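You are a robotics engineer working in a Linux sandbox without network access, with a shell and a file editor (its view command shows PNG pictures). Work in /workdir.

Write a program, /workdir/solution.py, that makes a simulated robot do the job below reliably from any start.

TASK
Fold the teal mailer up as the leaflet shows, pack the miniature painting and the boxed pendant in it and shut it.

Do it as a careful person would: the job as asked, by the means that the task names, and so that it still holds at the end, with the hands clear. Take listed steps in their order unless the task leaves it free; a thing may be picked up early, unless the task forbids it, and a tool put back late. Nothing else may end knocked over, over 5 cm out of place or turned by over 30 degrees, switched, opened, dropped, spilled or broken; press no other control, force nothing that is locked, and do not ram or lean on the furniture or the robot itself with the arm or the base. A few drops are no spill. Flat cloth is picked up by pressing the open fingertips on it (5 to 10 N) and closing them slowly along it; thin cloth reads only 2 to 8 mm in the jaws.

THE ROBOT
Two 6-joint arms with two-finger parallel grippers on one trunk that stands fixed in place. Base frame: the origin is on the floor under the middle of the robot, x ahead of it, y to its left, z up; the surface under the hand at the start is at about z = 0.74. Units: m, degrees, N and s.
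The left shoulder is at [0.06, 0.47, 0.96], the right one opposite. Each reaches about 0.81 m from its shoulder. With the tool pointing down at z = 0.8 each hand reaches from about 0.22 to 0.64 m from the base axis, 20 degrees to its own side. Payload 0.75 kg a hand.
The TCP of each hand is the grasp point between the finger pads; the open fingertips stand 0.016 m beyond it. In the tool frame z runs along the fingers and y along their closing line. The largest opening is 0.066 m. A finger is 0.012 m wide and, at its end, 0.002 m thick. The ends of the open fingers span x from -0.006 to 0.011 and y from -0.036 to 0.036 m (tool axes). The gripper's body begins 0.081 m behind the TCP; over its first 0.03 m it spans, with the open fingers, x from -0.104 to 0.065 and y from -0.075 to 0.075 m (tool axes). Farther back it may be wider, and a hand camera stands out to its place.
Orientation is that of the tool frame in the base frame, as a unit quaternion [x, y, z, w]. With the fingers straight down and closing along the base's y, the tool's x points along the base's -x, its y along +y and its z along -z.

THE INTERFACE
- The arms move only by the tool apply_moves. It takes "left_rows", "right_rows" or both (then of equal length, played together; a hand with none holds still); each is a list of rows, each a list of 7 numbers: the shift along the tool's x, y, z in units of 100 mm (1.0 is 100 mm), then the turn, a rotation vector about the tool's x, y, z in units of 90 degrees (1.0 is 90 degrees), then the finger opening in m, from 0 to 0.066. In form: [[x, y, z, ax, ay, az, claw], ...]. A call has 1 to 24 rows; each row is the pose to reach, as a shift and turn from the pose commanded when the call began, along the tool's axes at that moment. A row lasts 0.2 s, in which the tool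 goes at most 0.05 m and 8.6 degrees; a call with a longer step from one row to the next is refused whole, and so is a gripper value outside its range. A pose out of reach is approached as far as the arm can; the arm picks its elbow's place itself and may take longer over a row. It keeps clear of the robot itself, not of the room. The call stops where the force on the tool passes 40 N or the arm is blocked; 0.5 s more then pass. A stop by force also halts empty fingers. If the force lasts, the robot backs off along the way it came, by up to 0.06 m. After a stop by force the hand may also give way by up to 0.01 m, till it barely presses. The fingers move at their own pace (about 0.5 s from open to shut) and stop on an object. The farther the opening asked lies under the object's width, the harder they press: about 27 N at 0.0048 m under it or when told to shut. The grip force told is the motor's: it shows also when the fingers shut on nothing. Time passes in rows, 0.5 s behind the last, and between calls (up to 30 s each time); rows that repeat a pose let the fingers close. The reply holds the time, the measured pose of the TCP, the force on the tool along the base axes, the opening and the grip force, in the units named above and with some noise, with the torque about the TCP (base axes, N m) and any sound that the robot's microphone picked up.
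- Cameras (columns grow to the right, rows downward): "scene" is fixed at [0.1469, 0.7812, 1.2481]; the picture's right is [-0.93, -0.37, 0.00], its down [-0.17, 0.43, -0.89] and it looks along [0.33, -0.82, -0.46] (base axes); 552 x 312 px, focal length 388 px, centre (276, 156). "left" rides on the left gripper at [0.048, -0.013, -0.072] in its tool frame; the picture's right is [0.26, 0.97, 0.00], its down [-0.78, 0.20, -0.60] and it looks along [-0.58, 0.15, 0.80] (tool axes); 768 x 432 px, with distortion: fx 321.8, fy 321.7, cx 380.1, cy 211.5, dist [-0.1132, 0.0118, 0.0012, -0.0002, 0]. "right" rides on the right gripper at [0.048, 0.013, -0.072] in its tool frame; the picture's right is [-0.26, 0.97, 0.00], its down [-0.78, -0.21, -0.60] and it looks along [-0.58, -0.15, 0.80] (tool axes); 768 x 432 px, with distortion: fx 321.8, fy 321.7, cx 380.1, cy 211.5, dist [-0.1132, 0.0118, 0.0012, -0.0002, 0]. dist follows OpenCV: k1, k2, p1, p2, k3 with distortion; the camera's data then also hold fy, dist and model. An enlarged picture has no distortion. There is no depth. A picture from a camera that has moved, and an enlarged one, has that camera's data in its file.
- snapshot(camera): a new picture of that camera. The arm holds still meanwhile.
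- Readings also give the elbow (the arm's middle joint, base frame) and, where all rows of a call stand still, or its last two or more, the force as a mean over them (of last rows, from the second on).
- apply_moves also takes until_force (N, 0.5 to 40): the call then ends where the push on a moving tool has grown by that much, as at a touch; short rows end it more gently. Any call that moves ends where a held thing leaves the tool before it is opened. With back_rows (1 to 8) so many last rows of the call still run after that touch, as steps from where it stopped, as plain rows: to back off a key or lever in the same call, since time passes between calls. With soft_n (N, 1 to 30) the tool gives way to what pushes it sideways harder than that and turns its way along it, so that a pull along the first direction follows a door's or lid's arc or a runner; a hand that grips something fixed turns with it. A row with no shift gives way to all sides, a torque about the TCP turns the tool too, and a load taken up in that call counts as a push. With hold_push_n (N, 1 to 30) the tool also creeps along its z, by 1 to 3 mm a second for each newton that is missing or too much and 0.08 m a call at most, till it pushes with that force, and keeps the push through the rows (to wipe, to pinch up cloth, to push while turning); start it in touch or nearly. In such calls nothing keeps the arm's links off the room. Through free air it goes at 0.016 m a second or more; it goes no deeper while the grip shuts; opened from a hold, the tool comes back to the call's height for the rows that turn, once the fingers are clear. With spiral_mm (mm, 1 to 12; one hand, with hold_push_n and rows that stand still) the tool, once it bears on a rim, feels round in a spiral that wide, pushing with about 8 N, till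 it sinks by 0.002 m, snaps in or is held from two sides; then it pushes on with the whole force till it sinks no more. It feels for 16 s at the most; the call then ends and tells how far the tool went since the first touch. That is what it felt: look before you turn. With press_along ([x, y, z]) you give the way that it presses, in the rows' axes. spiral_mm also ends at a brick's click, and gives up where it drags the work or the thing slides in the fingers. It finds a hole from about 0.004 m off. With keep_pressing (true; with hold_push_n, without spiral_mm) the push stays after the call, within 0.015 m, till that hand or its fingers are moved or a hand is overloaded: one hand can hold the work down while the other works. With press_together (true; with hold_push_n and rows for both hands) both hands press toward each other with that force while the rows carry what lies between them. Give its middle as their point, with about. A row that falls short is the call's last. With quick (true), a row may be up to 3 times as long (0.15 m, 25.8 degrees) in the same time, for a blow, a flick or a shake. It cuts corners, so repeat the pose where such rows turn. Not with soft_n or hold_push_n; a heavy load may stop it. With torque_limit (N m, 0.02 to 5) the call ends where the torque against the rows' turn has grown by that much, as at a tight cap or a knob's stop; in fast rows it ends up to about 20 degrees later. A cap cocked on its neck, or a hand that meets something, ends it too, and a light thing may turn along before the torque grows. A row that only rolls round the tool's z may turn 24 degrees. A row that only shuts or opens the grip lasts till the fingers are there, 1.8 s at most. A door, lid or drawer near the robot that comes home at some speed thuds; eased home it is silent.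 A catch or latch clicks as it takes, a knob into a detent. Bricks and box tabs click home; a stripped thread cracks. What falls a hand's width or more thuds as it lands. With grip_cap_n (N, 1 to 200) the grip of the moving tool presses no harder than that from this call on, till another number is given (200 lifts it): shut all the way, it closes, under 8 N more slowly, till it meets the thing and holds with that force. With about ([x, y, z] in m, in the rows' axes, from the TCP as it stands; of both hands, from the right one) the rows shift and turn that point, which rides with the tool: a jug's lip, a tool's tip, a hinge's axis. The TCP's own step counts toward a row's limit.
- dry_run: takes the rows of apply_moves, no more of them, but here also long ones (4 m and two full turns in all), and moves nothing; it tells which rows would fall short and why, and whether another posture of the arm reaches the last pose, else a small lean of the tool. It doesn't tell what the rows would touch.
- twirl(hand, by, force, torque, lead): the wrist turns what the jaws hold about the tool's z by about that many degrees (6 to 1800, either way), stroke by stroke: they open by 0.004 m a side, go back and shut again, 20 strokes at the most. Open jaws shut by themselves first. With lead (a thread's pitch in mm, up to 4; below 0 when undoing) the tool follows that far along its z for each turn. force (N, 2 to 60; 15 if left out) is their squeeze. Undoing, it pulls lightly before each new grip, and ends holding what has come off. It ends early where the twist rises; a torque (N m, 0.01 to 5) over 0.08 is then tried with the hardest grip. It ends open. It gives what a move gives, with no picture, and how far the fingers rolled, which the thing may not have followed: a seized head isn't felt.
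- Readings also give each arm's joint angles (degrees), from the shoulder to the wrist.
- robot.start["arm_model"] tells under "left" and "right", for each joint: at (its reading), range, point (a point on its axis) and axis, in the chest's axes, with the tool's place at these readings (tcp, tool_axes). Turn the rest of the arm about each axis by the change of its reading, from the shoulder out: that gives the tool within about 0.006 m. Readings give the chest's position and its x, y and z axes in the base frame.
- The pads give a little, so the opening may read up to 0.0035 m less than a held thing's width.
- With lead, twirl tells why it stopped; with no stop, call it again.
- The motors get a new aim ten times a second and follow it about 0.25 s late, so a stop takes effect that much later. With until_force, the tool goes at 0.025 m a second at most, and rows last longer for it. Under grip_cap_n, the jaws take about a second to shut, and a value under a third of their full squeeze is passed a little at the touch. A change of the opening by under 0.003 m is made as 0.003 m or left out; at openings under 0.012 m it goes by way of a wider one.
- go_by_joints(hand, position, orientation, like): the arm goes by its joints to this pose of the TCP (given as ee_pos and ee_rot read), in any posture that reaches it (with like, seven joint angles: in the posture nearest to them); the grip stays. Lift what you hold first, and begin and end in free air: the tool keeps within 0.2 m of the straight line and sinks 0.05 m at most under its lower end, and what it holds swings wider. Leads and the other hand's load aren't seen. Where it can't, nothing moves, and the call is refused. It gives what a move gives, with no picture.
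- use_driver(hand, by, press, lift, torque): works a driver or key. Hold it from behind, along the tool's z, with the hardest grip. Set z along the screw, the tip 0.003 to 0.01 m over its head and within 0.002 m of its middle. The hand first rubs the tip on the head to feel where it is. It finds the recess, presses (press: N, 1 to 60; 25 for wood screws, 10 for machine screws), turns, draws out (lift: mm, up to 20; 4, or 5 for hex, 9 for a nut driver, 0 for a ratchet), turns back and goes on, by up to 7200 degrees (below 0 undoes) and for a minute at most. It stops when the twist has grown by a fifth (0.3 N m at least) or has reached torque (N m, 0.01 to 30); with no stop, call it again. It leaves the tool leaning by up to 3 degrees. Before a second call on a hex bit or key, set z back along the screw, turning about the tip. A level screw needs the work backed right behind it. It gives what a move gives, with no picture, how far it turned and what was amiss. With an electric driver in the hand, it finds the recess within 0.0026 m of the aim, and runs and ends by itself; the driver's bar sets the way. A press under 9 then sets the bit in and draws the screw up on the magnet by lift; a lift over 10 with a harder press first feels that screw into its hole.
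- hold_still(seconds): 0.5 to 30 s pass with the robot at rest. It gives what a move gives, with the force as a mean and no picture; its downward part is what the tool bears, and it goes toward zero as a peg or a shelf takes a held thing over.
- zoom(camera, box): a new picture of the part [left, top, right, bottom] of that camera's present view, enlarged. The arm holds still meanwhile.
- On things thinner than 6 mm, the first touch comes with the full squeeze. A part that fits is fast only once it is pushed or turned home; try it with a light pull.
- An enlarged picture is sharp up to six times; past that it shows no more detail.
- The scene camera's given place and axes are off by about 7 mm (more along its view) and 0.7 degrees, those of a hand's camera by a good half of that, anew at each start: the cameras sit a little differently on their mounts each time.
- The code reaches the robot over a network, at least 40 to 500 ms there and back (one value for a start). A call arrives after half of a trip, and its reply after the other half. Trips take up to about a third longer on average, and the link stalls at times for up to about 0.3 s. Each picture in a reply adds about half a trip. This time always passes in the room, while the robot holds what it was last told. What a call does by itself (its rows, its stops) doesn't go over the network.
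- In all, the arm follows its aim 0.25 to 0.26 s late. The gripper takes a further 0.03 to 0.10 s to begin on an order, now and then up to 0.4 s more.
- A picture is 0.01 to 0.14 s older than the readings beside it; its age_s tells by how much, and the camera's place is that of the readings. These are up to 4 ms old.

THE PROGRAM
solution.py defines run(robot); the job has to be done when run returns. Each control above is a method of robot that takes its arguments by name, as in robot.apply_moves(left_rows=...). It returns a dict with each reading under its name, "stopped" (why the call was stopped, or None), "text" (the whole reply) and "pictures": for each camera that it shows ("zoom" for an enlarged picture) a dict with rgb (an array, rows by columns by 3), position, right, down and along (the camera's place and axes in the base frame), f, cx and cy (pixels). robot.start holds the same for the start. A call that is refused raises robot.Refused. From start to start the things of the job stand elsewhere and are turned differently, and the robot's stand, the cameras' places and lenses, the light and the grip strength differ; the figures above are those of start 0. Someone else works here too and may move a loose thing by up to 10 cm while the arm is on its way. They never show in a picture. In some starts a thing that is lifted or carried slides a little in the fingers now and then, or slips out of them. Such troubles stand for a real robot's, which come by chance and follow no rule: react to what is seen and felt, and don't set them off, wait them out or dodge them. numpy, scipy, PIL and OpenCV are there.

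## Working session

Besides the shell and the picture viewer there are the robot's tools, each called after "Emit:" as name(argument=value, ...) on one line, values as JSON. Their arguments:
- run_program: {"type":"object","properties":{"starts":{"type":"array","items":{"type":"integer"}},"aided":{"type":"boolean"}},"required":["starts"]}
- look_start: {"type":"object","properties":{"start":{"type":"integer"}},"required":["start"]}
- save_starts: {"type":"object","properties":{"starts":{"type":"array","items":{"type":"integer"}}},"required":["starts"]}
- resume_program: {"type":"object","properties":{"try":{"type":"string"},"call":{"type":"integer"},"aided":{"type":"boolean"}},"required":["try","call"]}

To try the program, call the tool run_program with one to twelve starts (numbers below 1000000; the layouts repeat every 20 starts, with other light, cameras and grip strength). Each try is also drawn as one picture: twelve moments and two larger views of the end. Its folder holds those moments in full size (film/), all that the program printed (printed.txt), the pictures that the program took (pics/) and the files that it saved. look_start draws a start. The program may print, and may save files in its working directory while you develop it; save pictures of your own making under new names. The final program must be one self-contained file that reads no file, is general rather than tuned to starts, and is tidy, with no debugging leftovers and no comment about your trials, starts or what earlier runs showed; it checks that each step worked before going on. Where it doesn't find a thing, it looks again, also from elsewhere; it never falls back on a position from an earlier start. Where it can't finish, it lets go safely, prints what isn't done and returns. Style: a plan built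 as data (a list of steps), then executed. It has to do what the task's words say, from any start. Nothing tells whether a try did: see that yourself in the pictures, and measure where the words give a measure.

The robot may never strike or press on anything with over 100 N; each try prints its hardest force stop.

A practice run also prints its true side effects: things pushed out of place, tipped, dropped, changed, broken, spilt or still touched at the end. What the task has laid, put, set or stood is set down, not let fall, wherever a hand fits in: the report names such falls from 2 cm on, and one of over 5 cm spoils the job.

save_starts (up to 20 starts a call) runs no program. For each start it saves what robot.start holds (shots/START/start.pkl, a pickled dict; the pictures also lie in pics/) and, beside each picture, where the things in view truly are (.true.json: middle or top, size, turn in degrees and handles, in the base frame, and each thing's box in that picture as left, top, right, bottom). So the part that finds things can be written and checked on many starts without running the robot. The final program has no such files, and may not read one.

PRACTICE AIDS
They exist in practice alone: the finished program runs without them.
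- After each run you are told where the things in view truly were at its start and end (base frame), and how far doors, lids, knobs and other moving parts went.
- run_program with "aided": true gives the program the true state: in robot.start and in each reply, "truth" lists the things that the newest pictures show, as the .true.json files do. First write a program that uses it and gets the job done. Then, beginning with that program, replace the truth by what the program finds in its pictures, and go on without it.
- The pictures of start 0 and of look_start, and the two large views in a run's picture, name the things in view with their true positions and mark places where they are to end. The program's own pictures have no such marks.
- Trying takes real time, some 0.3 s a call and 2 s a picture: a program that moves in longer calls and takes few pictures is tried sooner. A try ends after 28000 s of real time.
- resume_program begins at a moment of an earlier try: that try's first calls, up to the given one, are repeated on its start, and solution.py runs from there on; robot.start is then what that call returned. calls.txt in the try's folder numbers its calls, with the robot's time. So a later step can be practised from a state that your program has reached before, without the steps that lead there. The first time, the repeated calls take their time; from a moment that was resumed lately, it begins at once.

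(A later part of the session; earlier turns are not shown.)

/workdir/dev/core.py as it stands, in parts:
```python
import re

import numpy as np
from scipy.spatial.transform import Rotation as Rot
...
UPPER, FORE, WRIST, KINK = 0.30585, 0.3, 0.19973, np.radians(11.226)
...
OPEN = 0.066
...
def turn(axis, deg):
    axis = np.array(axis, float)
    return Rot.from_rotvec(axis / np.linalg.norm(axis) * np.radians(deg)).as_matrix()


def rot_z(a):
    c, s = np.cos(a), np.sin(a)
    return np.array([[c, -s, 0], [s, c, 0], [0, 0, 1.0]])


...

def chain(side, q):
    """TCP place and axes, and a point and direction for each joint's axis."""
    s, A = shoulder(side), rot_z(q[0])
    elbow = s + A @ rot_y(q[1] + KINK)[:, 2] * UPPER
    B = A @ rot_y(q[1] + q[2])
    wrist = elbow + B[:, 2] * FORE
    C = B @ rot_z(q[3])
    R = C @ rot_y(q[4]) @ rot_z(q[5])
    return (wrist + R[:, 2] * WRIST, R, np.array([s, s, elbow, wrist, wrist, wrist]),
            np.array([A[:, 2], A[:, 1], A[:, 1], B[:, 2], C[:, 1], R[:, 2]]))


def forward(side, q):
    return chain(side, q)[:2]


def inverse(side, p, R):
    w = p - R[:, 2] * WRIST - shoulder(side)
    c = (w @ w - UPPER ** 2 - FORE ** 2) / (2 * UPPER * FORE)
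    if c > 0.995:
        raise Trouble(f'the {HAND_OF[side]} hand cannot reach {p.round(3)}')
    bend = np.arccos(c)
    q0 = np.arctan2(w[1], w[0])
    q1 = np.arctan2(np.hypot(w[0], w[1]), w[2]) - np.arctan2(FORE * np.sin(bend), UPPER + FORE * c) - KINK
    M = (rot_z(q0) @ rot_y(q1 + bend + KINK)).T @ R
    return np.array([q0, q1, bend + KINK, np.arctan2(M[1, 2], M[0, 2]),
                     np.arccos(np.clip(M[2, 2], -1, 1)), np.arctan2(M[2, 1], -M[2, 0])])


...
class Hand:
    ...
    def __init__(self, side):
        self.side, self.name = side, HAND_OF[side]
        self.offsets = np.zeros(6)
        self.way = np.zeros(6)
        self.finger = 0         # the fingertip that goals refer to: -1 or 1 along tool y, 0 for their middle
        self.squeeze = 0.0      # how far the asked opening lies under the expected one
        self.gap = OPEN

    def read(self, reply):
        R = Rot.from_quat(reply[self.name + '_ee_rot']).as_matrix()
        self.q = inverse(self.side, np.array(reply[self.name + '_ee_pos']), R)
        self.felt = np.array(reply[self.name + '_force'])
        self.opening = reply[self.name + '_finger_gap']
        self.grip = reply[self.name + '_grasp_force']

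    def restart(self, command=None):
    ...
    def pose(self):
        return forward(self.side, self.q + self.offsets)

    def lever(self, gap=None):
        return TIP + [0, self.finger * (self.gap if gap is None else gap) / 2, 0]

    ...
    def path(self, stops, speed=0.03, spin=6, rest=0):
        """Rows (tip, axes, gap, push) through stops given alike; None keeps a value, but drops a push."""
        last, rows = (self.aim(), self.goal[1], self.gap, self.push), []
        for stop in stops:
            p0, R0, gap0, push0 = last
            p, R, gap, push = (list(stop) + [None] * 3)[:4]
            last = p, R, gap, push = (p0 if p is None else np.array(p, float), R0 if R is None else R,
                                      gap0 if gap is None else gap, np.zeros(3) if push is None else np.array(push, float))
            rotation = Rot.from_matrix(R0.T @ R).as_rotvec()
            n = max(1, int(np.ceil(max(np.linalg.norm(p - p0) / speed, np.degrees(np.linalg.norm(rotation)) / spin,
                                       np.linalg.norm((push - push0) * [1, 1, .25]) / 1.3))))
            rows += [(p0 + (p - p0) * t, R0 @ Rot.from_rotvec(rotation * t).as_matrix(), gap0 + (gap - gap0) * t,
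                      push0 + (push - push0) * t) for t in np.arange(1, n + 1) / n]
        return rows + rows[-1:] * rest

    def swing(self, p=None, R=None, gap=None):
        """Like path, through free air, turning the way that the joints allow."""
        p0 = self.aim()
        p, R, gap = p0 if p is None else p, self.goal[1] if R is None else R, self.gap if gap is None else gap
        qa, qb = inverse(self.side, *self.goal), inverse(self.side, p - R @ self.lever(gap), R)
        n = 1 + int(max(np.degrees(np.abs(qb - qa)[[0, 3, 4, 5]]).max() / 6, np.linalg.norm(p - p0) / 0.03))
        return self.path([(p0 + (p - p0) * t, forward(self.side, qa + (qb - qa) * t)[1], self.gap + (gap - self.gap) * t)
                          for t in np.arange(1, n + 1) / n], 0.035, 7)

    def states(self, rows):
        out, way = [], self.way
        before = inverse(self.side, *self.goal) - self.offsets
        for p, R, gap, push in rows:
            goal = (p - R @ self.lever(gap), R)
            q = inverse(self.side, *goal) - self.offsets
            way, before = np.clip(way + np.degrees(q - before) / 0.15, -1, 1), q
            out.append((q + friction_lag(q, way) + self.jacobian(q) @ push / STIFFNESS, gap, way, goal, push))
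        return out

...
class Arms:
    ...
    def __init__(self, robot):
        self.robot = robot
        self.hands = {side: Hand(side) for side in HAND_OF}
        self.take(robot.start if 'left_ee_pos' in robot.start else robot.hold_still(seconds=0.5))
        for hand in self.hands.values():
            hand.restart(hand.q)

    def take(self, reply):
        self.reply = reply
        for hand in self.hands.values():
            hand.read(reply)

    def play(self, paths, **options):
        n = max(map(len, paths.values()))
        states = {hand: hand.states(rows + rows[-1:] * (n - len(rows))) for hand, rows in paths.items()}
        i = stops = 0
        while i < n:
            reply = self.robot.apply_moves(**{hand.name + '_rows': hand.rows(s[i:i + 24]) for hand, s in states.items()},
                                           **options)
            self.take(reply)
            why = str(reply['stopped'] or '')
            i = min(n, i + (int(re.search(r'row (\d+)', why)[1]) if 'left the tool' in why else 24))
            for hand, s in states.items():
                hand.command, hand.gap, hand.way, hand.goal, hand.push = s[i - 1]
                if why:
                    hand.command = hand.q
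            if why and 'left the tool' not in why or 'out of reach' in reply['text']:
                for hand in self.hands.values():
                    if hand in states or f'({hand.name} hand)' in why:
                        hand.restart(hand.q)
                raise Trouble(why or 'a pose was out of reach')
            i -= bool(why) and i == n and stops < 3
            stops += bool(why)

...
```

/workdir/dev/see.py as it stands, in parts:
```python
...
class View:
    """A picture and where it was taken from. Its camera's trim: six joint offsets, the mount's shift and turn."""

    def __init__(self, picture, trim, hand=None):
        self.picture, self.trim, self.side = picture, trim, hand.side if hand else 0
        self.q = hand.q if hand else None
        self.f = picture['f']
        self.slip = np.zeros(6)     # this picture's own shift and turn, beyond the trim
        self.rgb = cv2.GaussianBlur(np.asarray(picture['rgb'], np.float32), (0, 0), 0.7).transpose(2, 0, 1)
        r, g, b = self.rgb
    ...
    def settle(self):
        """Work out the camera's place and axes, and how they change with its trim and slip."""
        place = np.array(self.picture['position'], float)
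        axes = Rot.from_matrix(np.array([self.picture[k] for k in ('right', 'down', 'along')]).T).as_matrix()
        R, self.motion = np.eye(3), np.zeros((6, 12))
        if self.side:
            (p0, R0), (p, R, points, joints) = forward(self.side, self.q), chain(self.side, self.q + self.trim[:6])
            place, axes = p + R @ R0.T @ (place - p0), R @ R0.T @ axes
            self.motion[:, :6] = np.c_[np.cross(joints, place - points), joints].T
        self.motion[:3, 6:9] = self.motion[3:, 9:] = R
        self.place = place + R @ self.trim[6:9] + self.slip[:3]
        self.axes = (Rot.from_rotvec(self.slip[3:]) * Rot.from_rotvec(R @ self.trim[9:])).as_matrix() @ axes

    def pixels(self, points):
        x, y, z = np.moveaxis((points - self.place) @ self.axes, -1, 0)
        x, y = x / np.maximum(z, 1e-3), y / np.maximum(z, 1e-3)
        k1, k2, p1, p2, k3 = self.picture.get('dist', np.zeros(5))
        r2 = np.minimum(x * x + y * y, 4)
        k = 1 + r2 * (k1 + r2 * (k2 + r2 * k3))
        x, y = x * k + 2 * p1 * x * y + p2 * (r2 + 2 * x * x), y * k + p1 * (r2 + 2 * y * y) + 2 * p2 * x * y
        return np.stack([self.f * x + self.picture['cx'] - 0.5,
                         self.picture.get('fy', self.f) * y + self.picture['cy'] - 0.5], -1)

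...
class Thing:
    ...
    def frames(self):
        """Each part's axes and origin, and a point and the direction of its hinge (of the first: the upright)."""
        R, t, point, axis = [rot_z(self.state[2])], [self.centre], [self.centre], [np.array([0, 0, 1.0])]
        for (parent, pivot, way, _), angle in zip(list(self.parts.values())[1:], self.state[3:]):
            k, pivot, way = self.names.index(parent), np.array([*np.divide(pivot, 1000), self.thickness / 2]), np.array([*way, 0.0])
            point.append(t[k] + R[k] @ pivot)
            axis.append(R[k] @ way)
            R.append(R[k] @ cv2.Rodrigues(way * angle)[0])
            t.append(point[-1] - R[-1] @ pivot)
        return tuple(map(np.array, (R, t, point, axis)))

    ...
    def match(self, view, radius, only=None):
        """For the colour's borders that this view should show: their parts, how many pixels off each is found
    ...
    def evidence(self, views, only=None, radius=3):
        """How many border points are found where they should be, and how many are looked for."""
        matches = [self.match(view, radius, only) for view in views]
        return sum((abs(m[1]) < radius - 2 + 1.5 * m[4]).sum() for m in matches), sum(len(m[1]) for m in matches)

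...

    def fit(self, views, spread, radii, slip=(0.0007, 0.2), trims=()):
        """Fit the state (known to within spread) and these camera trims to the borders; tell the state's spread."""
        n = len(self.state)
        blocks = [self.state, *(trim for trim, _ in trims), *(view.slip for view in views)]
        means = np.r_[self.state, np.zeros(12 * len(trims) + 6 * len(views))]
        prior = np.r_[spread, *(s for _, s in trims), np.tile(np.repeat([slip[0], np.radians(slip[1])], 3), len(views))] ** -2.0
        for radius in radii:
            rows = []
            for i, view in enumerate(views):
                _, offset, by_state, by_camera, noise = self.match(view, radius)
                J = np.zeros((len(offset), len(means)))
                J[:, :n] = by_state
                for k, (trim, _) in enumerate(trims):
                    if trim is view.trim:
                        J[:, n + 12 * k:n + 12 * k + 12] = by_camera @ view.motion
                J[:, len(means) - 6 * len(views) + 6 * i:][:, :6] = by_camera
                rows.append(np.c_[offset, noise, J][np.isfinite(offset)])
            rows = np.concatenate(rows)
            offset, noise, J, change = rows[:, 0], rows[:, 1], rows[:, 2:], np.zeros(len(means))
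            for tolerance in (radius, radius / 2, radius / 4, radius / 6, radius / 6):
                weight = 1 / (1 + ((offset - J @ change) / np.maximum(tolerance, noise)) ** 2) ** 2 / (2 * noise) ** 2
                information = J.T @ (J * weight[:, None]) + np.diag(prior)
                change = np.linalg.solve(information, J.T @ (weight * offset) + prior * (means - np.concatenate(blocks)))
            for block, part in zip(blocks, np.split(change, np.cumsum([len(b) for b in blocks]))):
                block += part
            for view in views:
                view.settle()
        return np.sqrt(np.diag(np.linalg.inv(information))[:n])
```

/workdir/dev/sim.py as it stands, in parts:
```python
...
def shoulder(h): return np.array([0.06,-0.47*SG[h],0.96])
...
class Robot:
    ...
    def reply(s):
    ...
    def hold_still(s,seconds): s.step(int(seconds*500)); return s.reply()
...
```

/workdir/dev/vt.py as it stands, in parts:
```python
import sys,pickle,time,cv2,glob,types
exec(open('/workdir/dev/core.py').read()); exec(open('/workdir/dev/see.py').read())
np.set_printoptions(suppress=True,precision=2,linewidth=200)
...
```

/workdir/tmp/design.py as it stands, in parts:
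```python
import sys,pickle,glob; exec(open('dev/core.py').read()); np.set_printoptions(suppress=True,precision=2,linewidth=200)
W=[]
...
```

```bash
cd /workdir; cp dev/core.py dev/core_046.py; python3 - <<'E'
s=open('dev/core.py').read()
s=s.replace('''import re

import numpy as np''','''"""Folds a roll-end mailer, packs two things in it and shuts it, with two soft arms and three cameras."""
import re

import cv2
import numpy as np''')
s=s.replace('''def chain(side, q):
    """TCP place and axes, and a point and direction for each joint's axis."""
    s, A = shoulder(side), rot_z(q[0])
''','''def rotation(vector):
    return cv2.Rodrigues(np.array(vector, float))[0]


def chain(side, q, trim=np.zeros(12)):
    """TCP place and axes, and a point and direction for each joint's axis.

    An arm's trim holds six joint offsets, its base's shift and turn, and its camera's shift and turn."""
    q = q + trim[:6]
    s, A = shoulder(side) + trim[6:9], rotation(trim[9:12]) @ rot_z(q[0])
''')
s=s.replace('''def forward(side, q):
    return chain(side, q)[:2]


def inverse(side, p, R):
    w = p - R[:, 2] * WRIST - shoulder(side)
''','''def forward(side, q, trim=np.zeros(12)):
    return chain(side, q, trim)[:2]


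def inverse(side, p, R, trim=np.zeros(12)):
    base = rotation(trim[9:12])
    w, R = base.T @ (p - R[:, 2] * WRIST - shoulder(side) - trim[6:9]), base.T @ R
''')
s=s.replace("np.arctan2(M[2, 1], -M[2, 0])])\n","np.arctan2(M[2, 1], -M[2, 0])]) - trim[:6]\n")
s=s.replace("        self.offsets = np.zeros(6)\n","        self.trim = np.zeros(18)\n")
s=s.replace("        self.gap = OPEN\n\n","        self.gap = OPEN\n        self.load = None        # the thing that it carries\n\n")
s=s.replace("        self.felt = np.array(reply[self.name + '_force'])\n","").replace("        self.grip = reply[self.name + '_grasp_force']\n","")
s=s.replace("return forward(self.side, self.q + self.offsets)","return forward(self.side, self.q, self.trim)\n\n    def joints(self, p, R):\n        return inverse(self.side, p, R, self.trim)")
s=s.replace("qa, qb = inverse(self.side, *self.goal), inverse(self.side, p - R @ self.lever(gap), R)","qa, qb = self.joints(*self.goal), self.joints(p - R @ self.lever(gap), R)")
s=s.replace("""        return self.path([(p0 + (p - p0) * t, forward(self.side, qa + (qb - qa) * t)[1], self.gap + (gap - self.gap) * t)
                          for t in np.arange(1, n + 1) / n], 0.035, 7)""","""        return self.path([(p0 + (p - p0) * t, forward(self.side, qa + (qb - qa) * t, self.trim)[1],
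                           self.gap + (gap - self.gap) * t) for t in np.arange(1, n + 1) / n], 0.035, 7)""")
s=s.replace("before = inverse(self.side, *self.goal) - self.offsets","before = self.joints(*self.goal)").replace("q = inverse(self.side, *goal) - self.offsets","q = self.joints(*goal)")
s=s.replace("rotation = Rot.from_matrix(R0.T @ R).as_rotvec()","twist = Rot.from_matrix(R0.T @ R).as_rotvec()").replace("np.linalg.norm(rotation)) / spin","np.linalg.norm(twist)) / spin").replace("R0 @ Rot.from_rotvec(rotation * t).as_matrix()","R0 @ rotation(twist * t)")
s=s.replace("""        self.take(robot.start if 'left_ee_pos' in robot.start else robot.hold_still(seconds=0.5))
""","""        self.clicks = 0
        self.take(robot.start)
""")
s=s.replace("""        self.reply = reply
        for hand in self.hands.values():
            hand.read(reply)
""","""        self.clicks += len(re.findall(r'^heard:.*click', reply.get('text', ''), re.M))
        for hand in self.hands.values():
            hand.read(reply)

    def dwell(self, seconds):
        self.take(self.robot.hold_still(seconds=seconds))
""")
s=s.replace("""            if why and 'left the tool' not in why or 'out of reach' in reply['text']:
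""","""                if hand.load and hand.opening < hand.load.width - 0.01:
                    why, hand.load = f'the {hand.load.name} slipped out of the fingers', None
            if why and 'left the tool' not in why or 'out of reach' in reply['text']:
""")
open('dev/core.py','w').write(s)

s=open('dev/see.py').read()
s=s.replace('''"""A picture and where it was taken from. Its camera's trim: six joint offsets, the mount's shift and turn."""''','''"""A picture and where it was taken from."""''')
a=s.index("        R, self.motion = np.eye(3)"); b=s.index("    def pixels(")
s=s[:a]+'''        R, self.motion = np.eye(3), np.zeros((6, 18))
        if self.side:
            (p0, R0), (p, R, points, joints) = forward(self.side, self.q), chain(self.side, self.q, self.trim)
            place, axes = p + R @ R0.T @ (place - p0), R @ R0.T @ axes
            self.motion[:, :6] = np.c_[np.cross(joints, place - points), joints].T
            self.motion[:, 6:12] = np.eye(6)
            self.motion[:3, 9:12] = np.cross(np.eye(3), place - points[0]).T
        self.motion[:3, 12:15] = self.motion[3:, 15:] = R
        self.place = place + R @ self.trim[12:15] + self.slip[:3]
        self.axes = rotation(self.slip[3:]) @ rotation(R @ self.trim[15:]) @ axes

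'''+s[b:]
s=s.replace("cv2.Rodrigues(way * angle)[0]","rotation(way * angle)")
s=s.replace("np.zeros(12 * len(trims)","np.zeros(18 * len(trims)").replace("J[:, n + 12 * k:n + 12 * k + 12]","J[:, n + 18 * k:][:, :18]")
s=s.replace("slip=(0.0007, 0.2), trims=()):","slip=(0.0006, 0.15), trims=(), only=None):").replace("self.match(view, radius)\n                J","self.match(view, radius, only)\n                J")
open('dev/see.py','w').write(s)
E
grep -n "heard" runs/044_start6/printed.txt | head; grep -n "dq" dev/sim.py | cut -c1-200; sed -n 1,30p dev/sim.py | cut -c1-220; sed -n 70,100p dev/sim.py | cut -c1-260
```

```text
29:NOTE ['heard: click']
72:    def __init__(s,pose=(.37,0,-90),items=((.37,.33,-90),(.37,-.33,-90)),edge=.2,angles={},dq=None):
73:        s.m=m=mujoco.MjModel.from_xml_string(build(pose,items,edge)); s.d=d=mujoco.MjData(m); s.cmd={}; s.g={}; s.dq=dq or {h:np.zeros(6) for h in SG}
81:            q=ik(h,np.array([.33,-.25*SG[h],1.02]),np.diag([-1.,1,-1])); s.cmd[h]=q; d.qpos[s.ji[h]]=d.ctrl[s.ai[h]]=q+s.dq[h]; s.g[h]=.066
113:            p,R=fk(h,d.qpos[s.ji[h]]-s.dq[h]); r[h+'_ee_pos']=p; r[h+'_ee_rot']=Rot.from_matrix(R).as_quat(); r[h+'_finger_gap']=2*d.joint(h+'f1').qpos[0]
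140:                    q=s.cmd[h]+(to[h]-s.cmd[h])*t/10; s.d.ctrl[s.ai[h]]=q+s.dq[h]-lagmid(q); s.d.actuator(h+'g').ctrl=s.g[h]/2-(.001 if s.g[h]==0 else 0)
"""Own rough MuJoCo model of the robot and mailer, for clearance and reach checks."""
import numpy as np, mujoco, cv2, sys, os
from scipy.spatial.transform import Rotation as Rot
UP,FORE,HAND,KINK=0.30585,0.3,0.19973,np.radians(11.226)
SG={'left':-1,'right':1}
def Rz(a): c,s=np.cos(a),np.sin(a); return np.array([[c,-s,0],[s,c,0],[0,0,1.]])
def Ry(a): c,s=np.cos(a),np.sin(a); return np.array([[c,0,s],[0,1.,0],[-s,0,c]])
def shoulder(h): return np.array([0.06,-0.47*SG[h],0.96])
def fk(h,q):
    A=Rz(q[0]); e=shoulder(h)+A@Ry(q[1]+KINK)[:,2]*UP; B=A@Ry(q[1]+q[2]); R=B@Rz(q[3])@Ry(q[4])@Rz(q[5]); return e+B[:,2]*FORE+R[:,2]*HAND,R
def ik(h,p,R):
    w=p-R[:,2]*HAND-shoulder(h); d=np.linalg.norm(w); c=min((d*d-UP**2-FORE**2)/(2*UP*FORE),.999)
    e=np.arccos(c); q0=np.arctan2(w[1],w[0]); q1=np.arctan2(np.hypot(w[0],w[1]),w[2])-np.arctan2(FORE*np.sin(e),UP+FORE*c)-KINK; q2=e+KINK
    M=(Rz(q0)@Ry(q1+q2)).T@R
    return np.array([q0,q1,q2,np.arctan2(M[1,2],M[0,2]),np.arccos(np.clip(M[2,2],-1,1)),np.arctan2(M[2,1],-M[2,0])])
KP=np.array([70,280,350,50,100,20.])
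def lagmid(q):
    g=np.sin(q[1]+KINK)*0.7+np.sin(q[1]+q[2])*0.3
    hi=np.array([.2,np.interp(g,[.4,.65,.8,.9],[.45,.3,.12,-.25]),np.interp(g,[.4,.65,.85],[.4,.5,1.]),.25,.25,.3])
    lo=np.array([-.2,np.interp(g,[.37,.62,.71,.85],[-.52,-1.05,-1.4,-2.]),np.interp(g,[.4,.65,.8,.9],[-.5,-.35,-.15,.15]),-.25,-.3,-.3])
    return np.radians((hi+lo)/2)
FRIC=np.radians([.2,.68,.43,.25,.27,.3])*KP
def f(v): return ' '.join(f'{x:.6g}' for x in np.ravel(v))
def mir(P,s): return [(s*x,y) for x,y in P]
def sym(P): return P+mir(P,-1)
# name: parent, pivot(x,y), axis, polygon, crease length
PAN={'front wall':('base',(0,-51.4),(-1,0,0),sym([(84,-52.4),(84,-110.5)]),170),'back wall':('base',(0,51.6),(1,0,0),sym([(84,52.6),(84,109.4)]),170),
     'lid':('back wall',(0,110.4),(1,0,0),sym([(76.2,111.4),(76.2,209)]),154),'tuck flap':('lid',(0,209.9),(1,0,0),sym([(72.4,211),(72.4,238),(70,251),(63,259),(52,263)]),145)}
for n,s in(('right',1),('left',-1)):
    ear=[(86,54),(86,108.3),(106.5,107),(132.4,93),(132.4,58)]
class Robot:
    Refused=Refused
    def __init__(s,pose=(.37,0,-90),items=((.37,.33,-90),(.37,-.33,-90)),edge=.2,angles={},dq=None):
        s.m=m=mujoco.MjModel.from_xml_string(build(pose,items,edge)); s.d=d=mujoco.MjData(m); s.cmd={}; s.g={}; s.dq=dq or {h:np.zeros(6) for h in SG}
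        s.qa=np.array([m.joint(k).qposadr[0] for k in PAN]); s.near={}; s.frames=[]; s.latched=set(); s.lim={}
        for k,a in angles.items():
            for n in PAN:
                if n.endswith(k): i=m.joint(n).qposadr[0]; d.qpos[i]=m.qpos_spring[i]=np.radians(a)
        s.jid=[m.joint(k).id for k in PAN]; s.my=np.array([MY*v[4] for v in PAN.values()]); s.top=m.qpos_spring[s.qa]/KEEP+YIELD
        s.ai={h:[m.actuator(f'{h}{i}').id for i in range(6)] for h in SG}; s.ji={h:[m.joint(f'{h}{i}').qposadr[0] for i in range(6)] for h in SG}
        for h in SG:
            q=ik(h,np.array([.33,-.25*SG[h],1.02]),np.diag([-1.,1,-1])); s.cmd[h]=q; d.qpos[s.ji[h]]=d.ctrl[s.ai[h]]=q+s.dq[h]; s.g[h]=.066
            for k in(1,-1): d.joint(f'{h}f{k}').qpos=.033
            d.actuator(h+'g').ctrl=.033
        names=[m.geom(i).name for i in range(m.ngeom)]
        hand=[i for i,n in enumerate(names) if n.split()[-1] in('rail','motor','d405','cam','forearm','finger1','finger-1')]
        s.pairs=[(i,j) for i in hand for j in range(m.ngeom) if (j not in hand and 'finger' not in names[i]) or (j in hand and j>i and names[i].split()[0]!=names[j].split()[0])]
        s.names=names; s.step(50); s.start=s.reply()
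    def step(s,n):
        for _ in range(n//5):
            mujoco.mj_step(s.m,s.d,5); q=s.d.qpos[s.qa]; s.top=np.maximum(s.top,q); s.m.qpos_spring[s.qa]=r=KEEP*(s.top-YIELD); s.m.jnt_stiffness[s.jid]=s.my*np.interp(s.top,[YIELD,1.5],[1,SOFT])/(s.top-r)
            for n_ in('left','right'):
                if n_ not in s.latched:
                    ids=[s.m.joint(f'{n_} {k}') for k in('outer wall','wall top','inner wall')]; a=np.degrees([s.d.qpos[j.qposadr[0]] for j in ids])
                    if abs(a[0]-90)<8 and a[1]+a[2]>174:
                        s.latched.add(n_)
                        for j in ids: j.range[:]=np.radians([89,91])
    def watch(s):
        X=s.d.geom_xpos; rb=s.m.geom_rbound
        for i,j in s.pairs:
            if np.linalg.norm(X[i]-X[j])<rb[i]+rb[j]+.02:
```

```bash
cd /workdir && ls -la . dev tmp | head -120
```

```text
.:
total 64
drwxr-xr-x  8 agent agent  4096 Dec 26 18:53 .
drwxr-xr-x 22 root  root   4096 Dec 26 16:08 ..
drwxr-xr-x  2 agent agent  4096 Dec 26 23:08 dev
drwxr-xr-x  2 agent agent  4096 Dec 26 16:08 pics
drwxr-xr-x 53 agent agent  4096 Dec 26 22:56 runs
drwxr-xr-x 22 agent agent  4096 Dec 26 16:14 shots
-rw-r--r--  1 agent agent 10778 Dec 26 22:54 solution.py
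drwxr-xr-x  3 agent agent  4096 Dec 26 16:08 start0
-rw-r--r--  1 agent agent  6101 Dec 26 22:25 state.pkl
drwxr-xr-x  3 agent agent  4096 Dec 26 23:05 tmp

dev:
total 304
drwxr-xr-x 2 agent agent  4096 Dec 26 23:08 .
drwxr-xr-x 8 agent agent  4096 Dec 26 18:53 ..
-rw-r--r-- 1 agent agent  4172 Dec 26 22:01 aid.py
-rw-r--r-- 1 agent agent  1360 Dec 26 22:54 c1.py
-rw-r--r-- 1 agent agent 10136 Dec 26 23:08 core.py
-rw-r--r-- 1 agent agent  9418 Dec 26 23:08 core_046.py
-rw-r--r-- 1 agent agent  1207 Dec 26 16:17 e1.py
-rw-r--r-- 1 agent agent  1173 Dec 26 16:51 e10.py
-rw-r--r-- 1 agent agent   892 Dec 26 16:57 e11.py
-rw-r--r-- 1 agent agent   269 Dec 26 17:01 e12.py
-rw-r--r-- 1 agent agent  1227 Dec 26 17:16 e13.py
-rw-r--r-- 1 agent agent  1211 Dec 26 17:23 e14.py
-rw-r--r-- 1 agent agent  1747 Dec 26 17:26 e15.py
-rw-r--r-- 1 agent agent  1472 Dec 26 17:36 e16.py
-rw-r--r-- 1 agent agent  1277 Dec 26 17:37 e17.py
-rw-r--r-- 1 agent agent   980 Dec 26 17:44 e18.py
-rw-r--r-- 1 agent agent  1085 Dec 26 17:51 e19.py
-rw-r--r-- 1 agent agent  1263 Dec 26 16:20 e2.py
-rw-r--r-- 1 agent agent   870 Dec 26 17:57 e20.py
-rw-r--r-- 1 agent agent  1280 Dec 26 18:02 e21.py
-rw-r--r-- 1 agent agent  1935 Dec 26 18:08 e22.py
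-rw-r--r-- 1 agent agent  2044 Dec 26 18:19 e23.py
-rw-r--r-- 1 agent agent  2119 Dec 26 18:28 e24.py
-rw-r--r-- 1 agent agent  1180 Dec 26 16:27 e3.py
-rw-r--r-- 1 agent agent   988 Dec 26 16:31 e4.py
-rw-r--r-- 1 agent agent  1199 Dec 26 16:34 e5.py
-rw-r--r-- 1 agent agent   988 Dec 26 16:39 e6.py
-rw-r--r-- 1 agent agent  1102 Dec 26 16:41 e7.py
-rw-r--r-- 1 agent agent  1481 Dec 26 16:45 e8.py
-rw-r--r-- 1 agent agent  1642 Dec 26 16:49 e9.py
-rw-r--r-- 1 agent agent  3211 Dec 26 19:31 geo.py
-rw-r--r-- 1 agent agent  3075 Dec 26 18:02 h6.py
-rw-r--r-- 1 agent agent  1789 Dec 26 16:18 lib0.py
-rw-r--r-- 1 agent agent  4656 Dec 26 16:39 lib1.py
-rw-r--r-- 1 agent agent  6931 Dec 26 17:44 lib2.py
-rw-r--r-- 1 agent agent   503 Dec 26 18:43 loc.py
-rw-r--r-- 1 agent agent  5304 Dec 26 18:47 s1.py
-rw-r--r-- 1 agent agent  6181 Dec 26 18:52 s1b.py
-rw-r--r-- 1 agent agent  8133 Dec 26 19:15 s2.py
-rw-r--r-- 1 agent agent 14831 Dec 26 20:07 s3.py
-rw-r--r-- 1 agent agent 23734 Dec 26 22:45 s4.py
-rw-r--r-- 1 agent agent 23734 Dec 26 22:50 s4_ok046.py
-rw-r--r-- 1 agent agent 15702 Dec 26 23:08 see.py
-rw-r--r-- 1 agent agent 14589 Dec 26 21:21 sim.py
-rwxr-xr-x 1 agent agent   425 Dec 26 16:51 st.sh
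-rw-r--r-- 1 agent agent  4080 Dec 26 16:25 vis.py
-rw-r--r-- 1 agent agent  1307 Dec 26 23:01 vt.py

tmp:
total 13312
drwxr-xr-x 3 agent agent    4096 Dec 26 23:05 .
drwxr-xr-x 8 agent agent    4096 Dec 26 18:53 ..
-rw-r--r-- 1 agent agent  767987 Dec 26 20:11 a.png
-rw-r--r-- 1 agent agent 2409678 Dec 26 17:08 b.png
-rw-r--r-- 1 agent agent    7891 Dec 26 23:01 cal.pkl
-rw-r--r-- 1 agent agent    3324 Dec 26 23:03 design.py
-rw-r--r-- 1 agent agent    7232 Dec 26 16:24 fits.pkl
-rw-r--r-- 1 agent agent    6051 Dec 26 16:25 fits2.pkl
-rw-r--r-- 1 agent agent     677 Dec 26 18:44 g1.py
-rw-r--r-- 1 agent agent    1126 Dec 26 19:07 g2.py
-rw-r--r-- 1 agent agent     880 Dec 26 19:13 g3.py
-rw-r--r-- 1 agent agent    2091 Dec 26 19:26 g4.py
-rw-r--r-- 1 agent agent     788 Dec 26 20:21 g5.py
-rw-r--r-- 1 agent agent     815 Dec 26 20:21 g6.py
-rw-r--r-- 1 agent agent     650 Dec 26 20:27 g7.py
-rw-r--r-- 1 agent agent   30717 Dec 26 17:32 id_left.pkl
-rw-r--r-- 1 agent agent    1426 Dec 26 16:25 k1.py
-rw-r--r-- 1 agent agent    1999 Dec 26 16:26 k2.py
-rw-r--r-- 1 agent agent     801 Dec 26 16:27 k3.py
-rw-r--r-- 1 agent agent     953 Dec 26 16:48 lag.py
-rw-r--r-- 1 agent agent     563 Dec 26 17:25 lag2.py
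-rw-r--r-- 1 agent agent    1615 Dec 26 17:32 lag3.py
-rw-r--r-- 1 agent agent       0 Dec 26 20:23 latch.txt
-rw-r--r-- 1 agent agent     722 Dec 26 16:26 lay.py
-rw-r--r-- 1 agent agent     531 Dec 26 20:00 lg.py
drwxr-xr-x 2 agent agent    4096 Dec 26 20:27 loc
-rw-r--r-- 1 agent agent 4945871 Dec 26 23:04 m.png
-rw-r--r-- 1 agent agent 2477757 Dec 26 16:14 m_scene0.png
-rw-r--r-- 1 agent agent 2655561 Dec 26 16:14 m_scene1.png
-rw-r--r-- 1 agent agent     473 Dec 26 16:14 mont.py
-rw-r--r-- 1 agent agent     462 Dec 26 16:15 mont2.py
-rw-r--r-- 1 agent agent     677 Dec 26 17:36 ori.py
-rw-r--r-- 1 agent agent   64425 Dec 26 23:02 pnp.pkl
-rw-r--r-- 1 agent agent     452 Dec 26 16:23 r1.py
-rw-r--r-- 1 agent agent    1532 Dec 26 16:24 r2.py
-rw-r--r-- 1 agent agent    1241 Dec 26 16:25 r3.py
-rw-r--r-- 1 agent agent   57723 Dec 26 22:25 s.png
-rw-r--r-- 1 agent agent     900 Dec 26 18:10 sl.py
-rw-r--r-- 1 agent agent     862 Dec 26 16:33 st.py
-rw-r--r-- 1 agent agent    1380 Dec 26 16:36 st2.py
-rw-r--r-- 1 agent agent     729 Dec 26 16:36 st3.py
-rw-r--r-- 1 agent agent   22743 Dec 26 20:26 t.py
-rw-r--r-- 1 agent agent    2316 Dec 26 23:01 t1.py
-rw-r--r-- 1 agent agent     575 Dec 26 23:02 t2.py
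-rw-r--r-- 1 agent agent     868 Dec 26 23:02 t3.py
-rw-r--r-- 1 agent agent    1846 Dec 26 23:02 t4.py
-rw-r--r-- 1 agent agent    1581 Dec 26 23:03 t5.py
-rw-r--r-- 1 agent agent    1086 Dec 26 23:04 t6.py
-rw-r--r-- 1 agent agent    1014 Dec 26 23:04 t7.py
-rw-r--r-- 1 agent agent    1525 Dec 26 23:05 t8.py
-rw-r--r-- 1 agent agent     626 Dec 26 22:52 top.py
```

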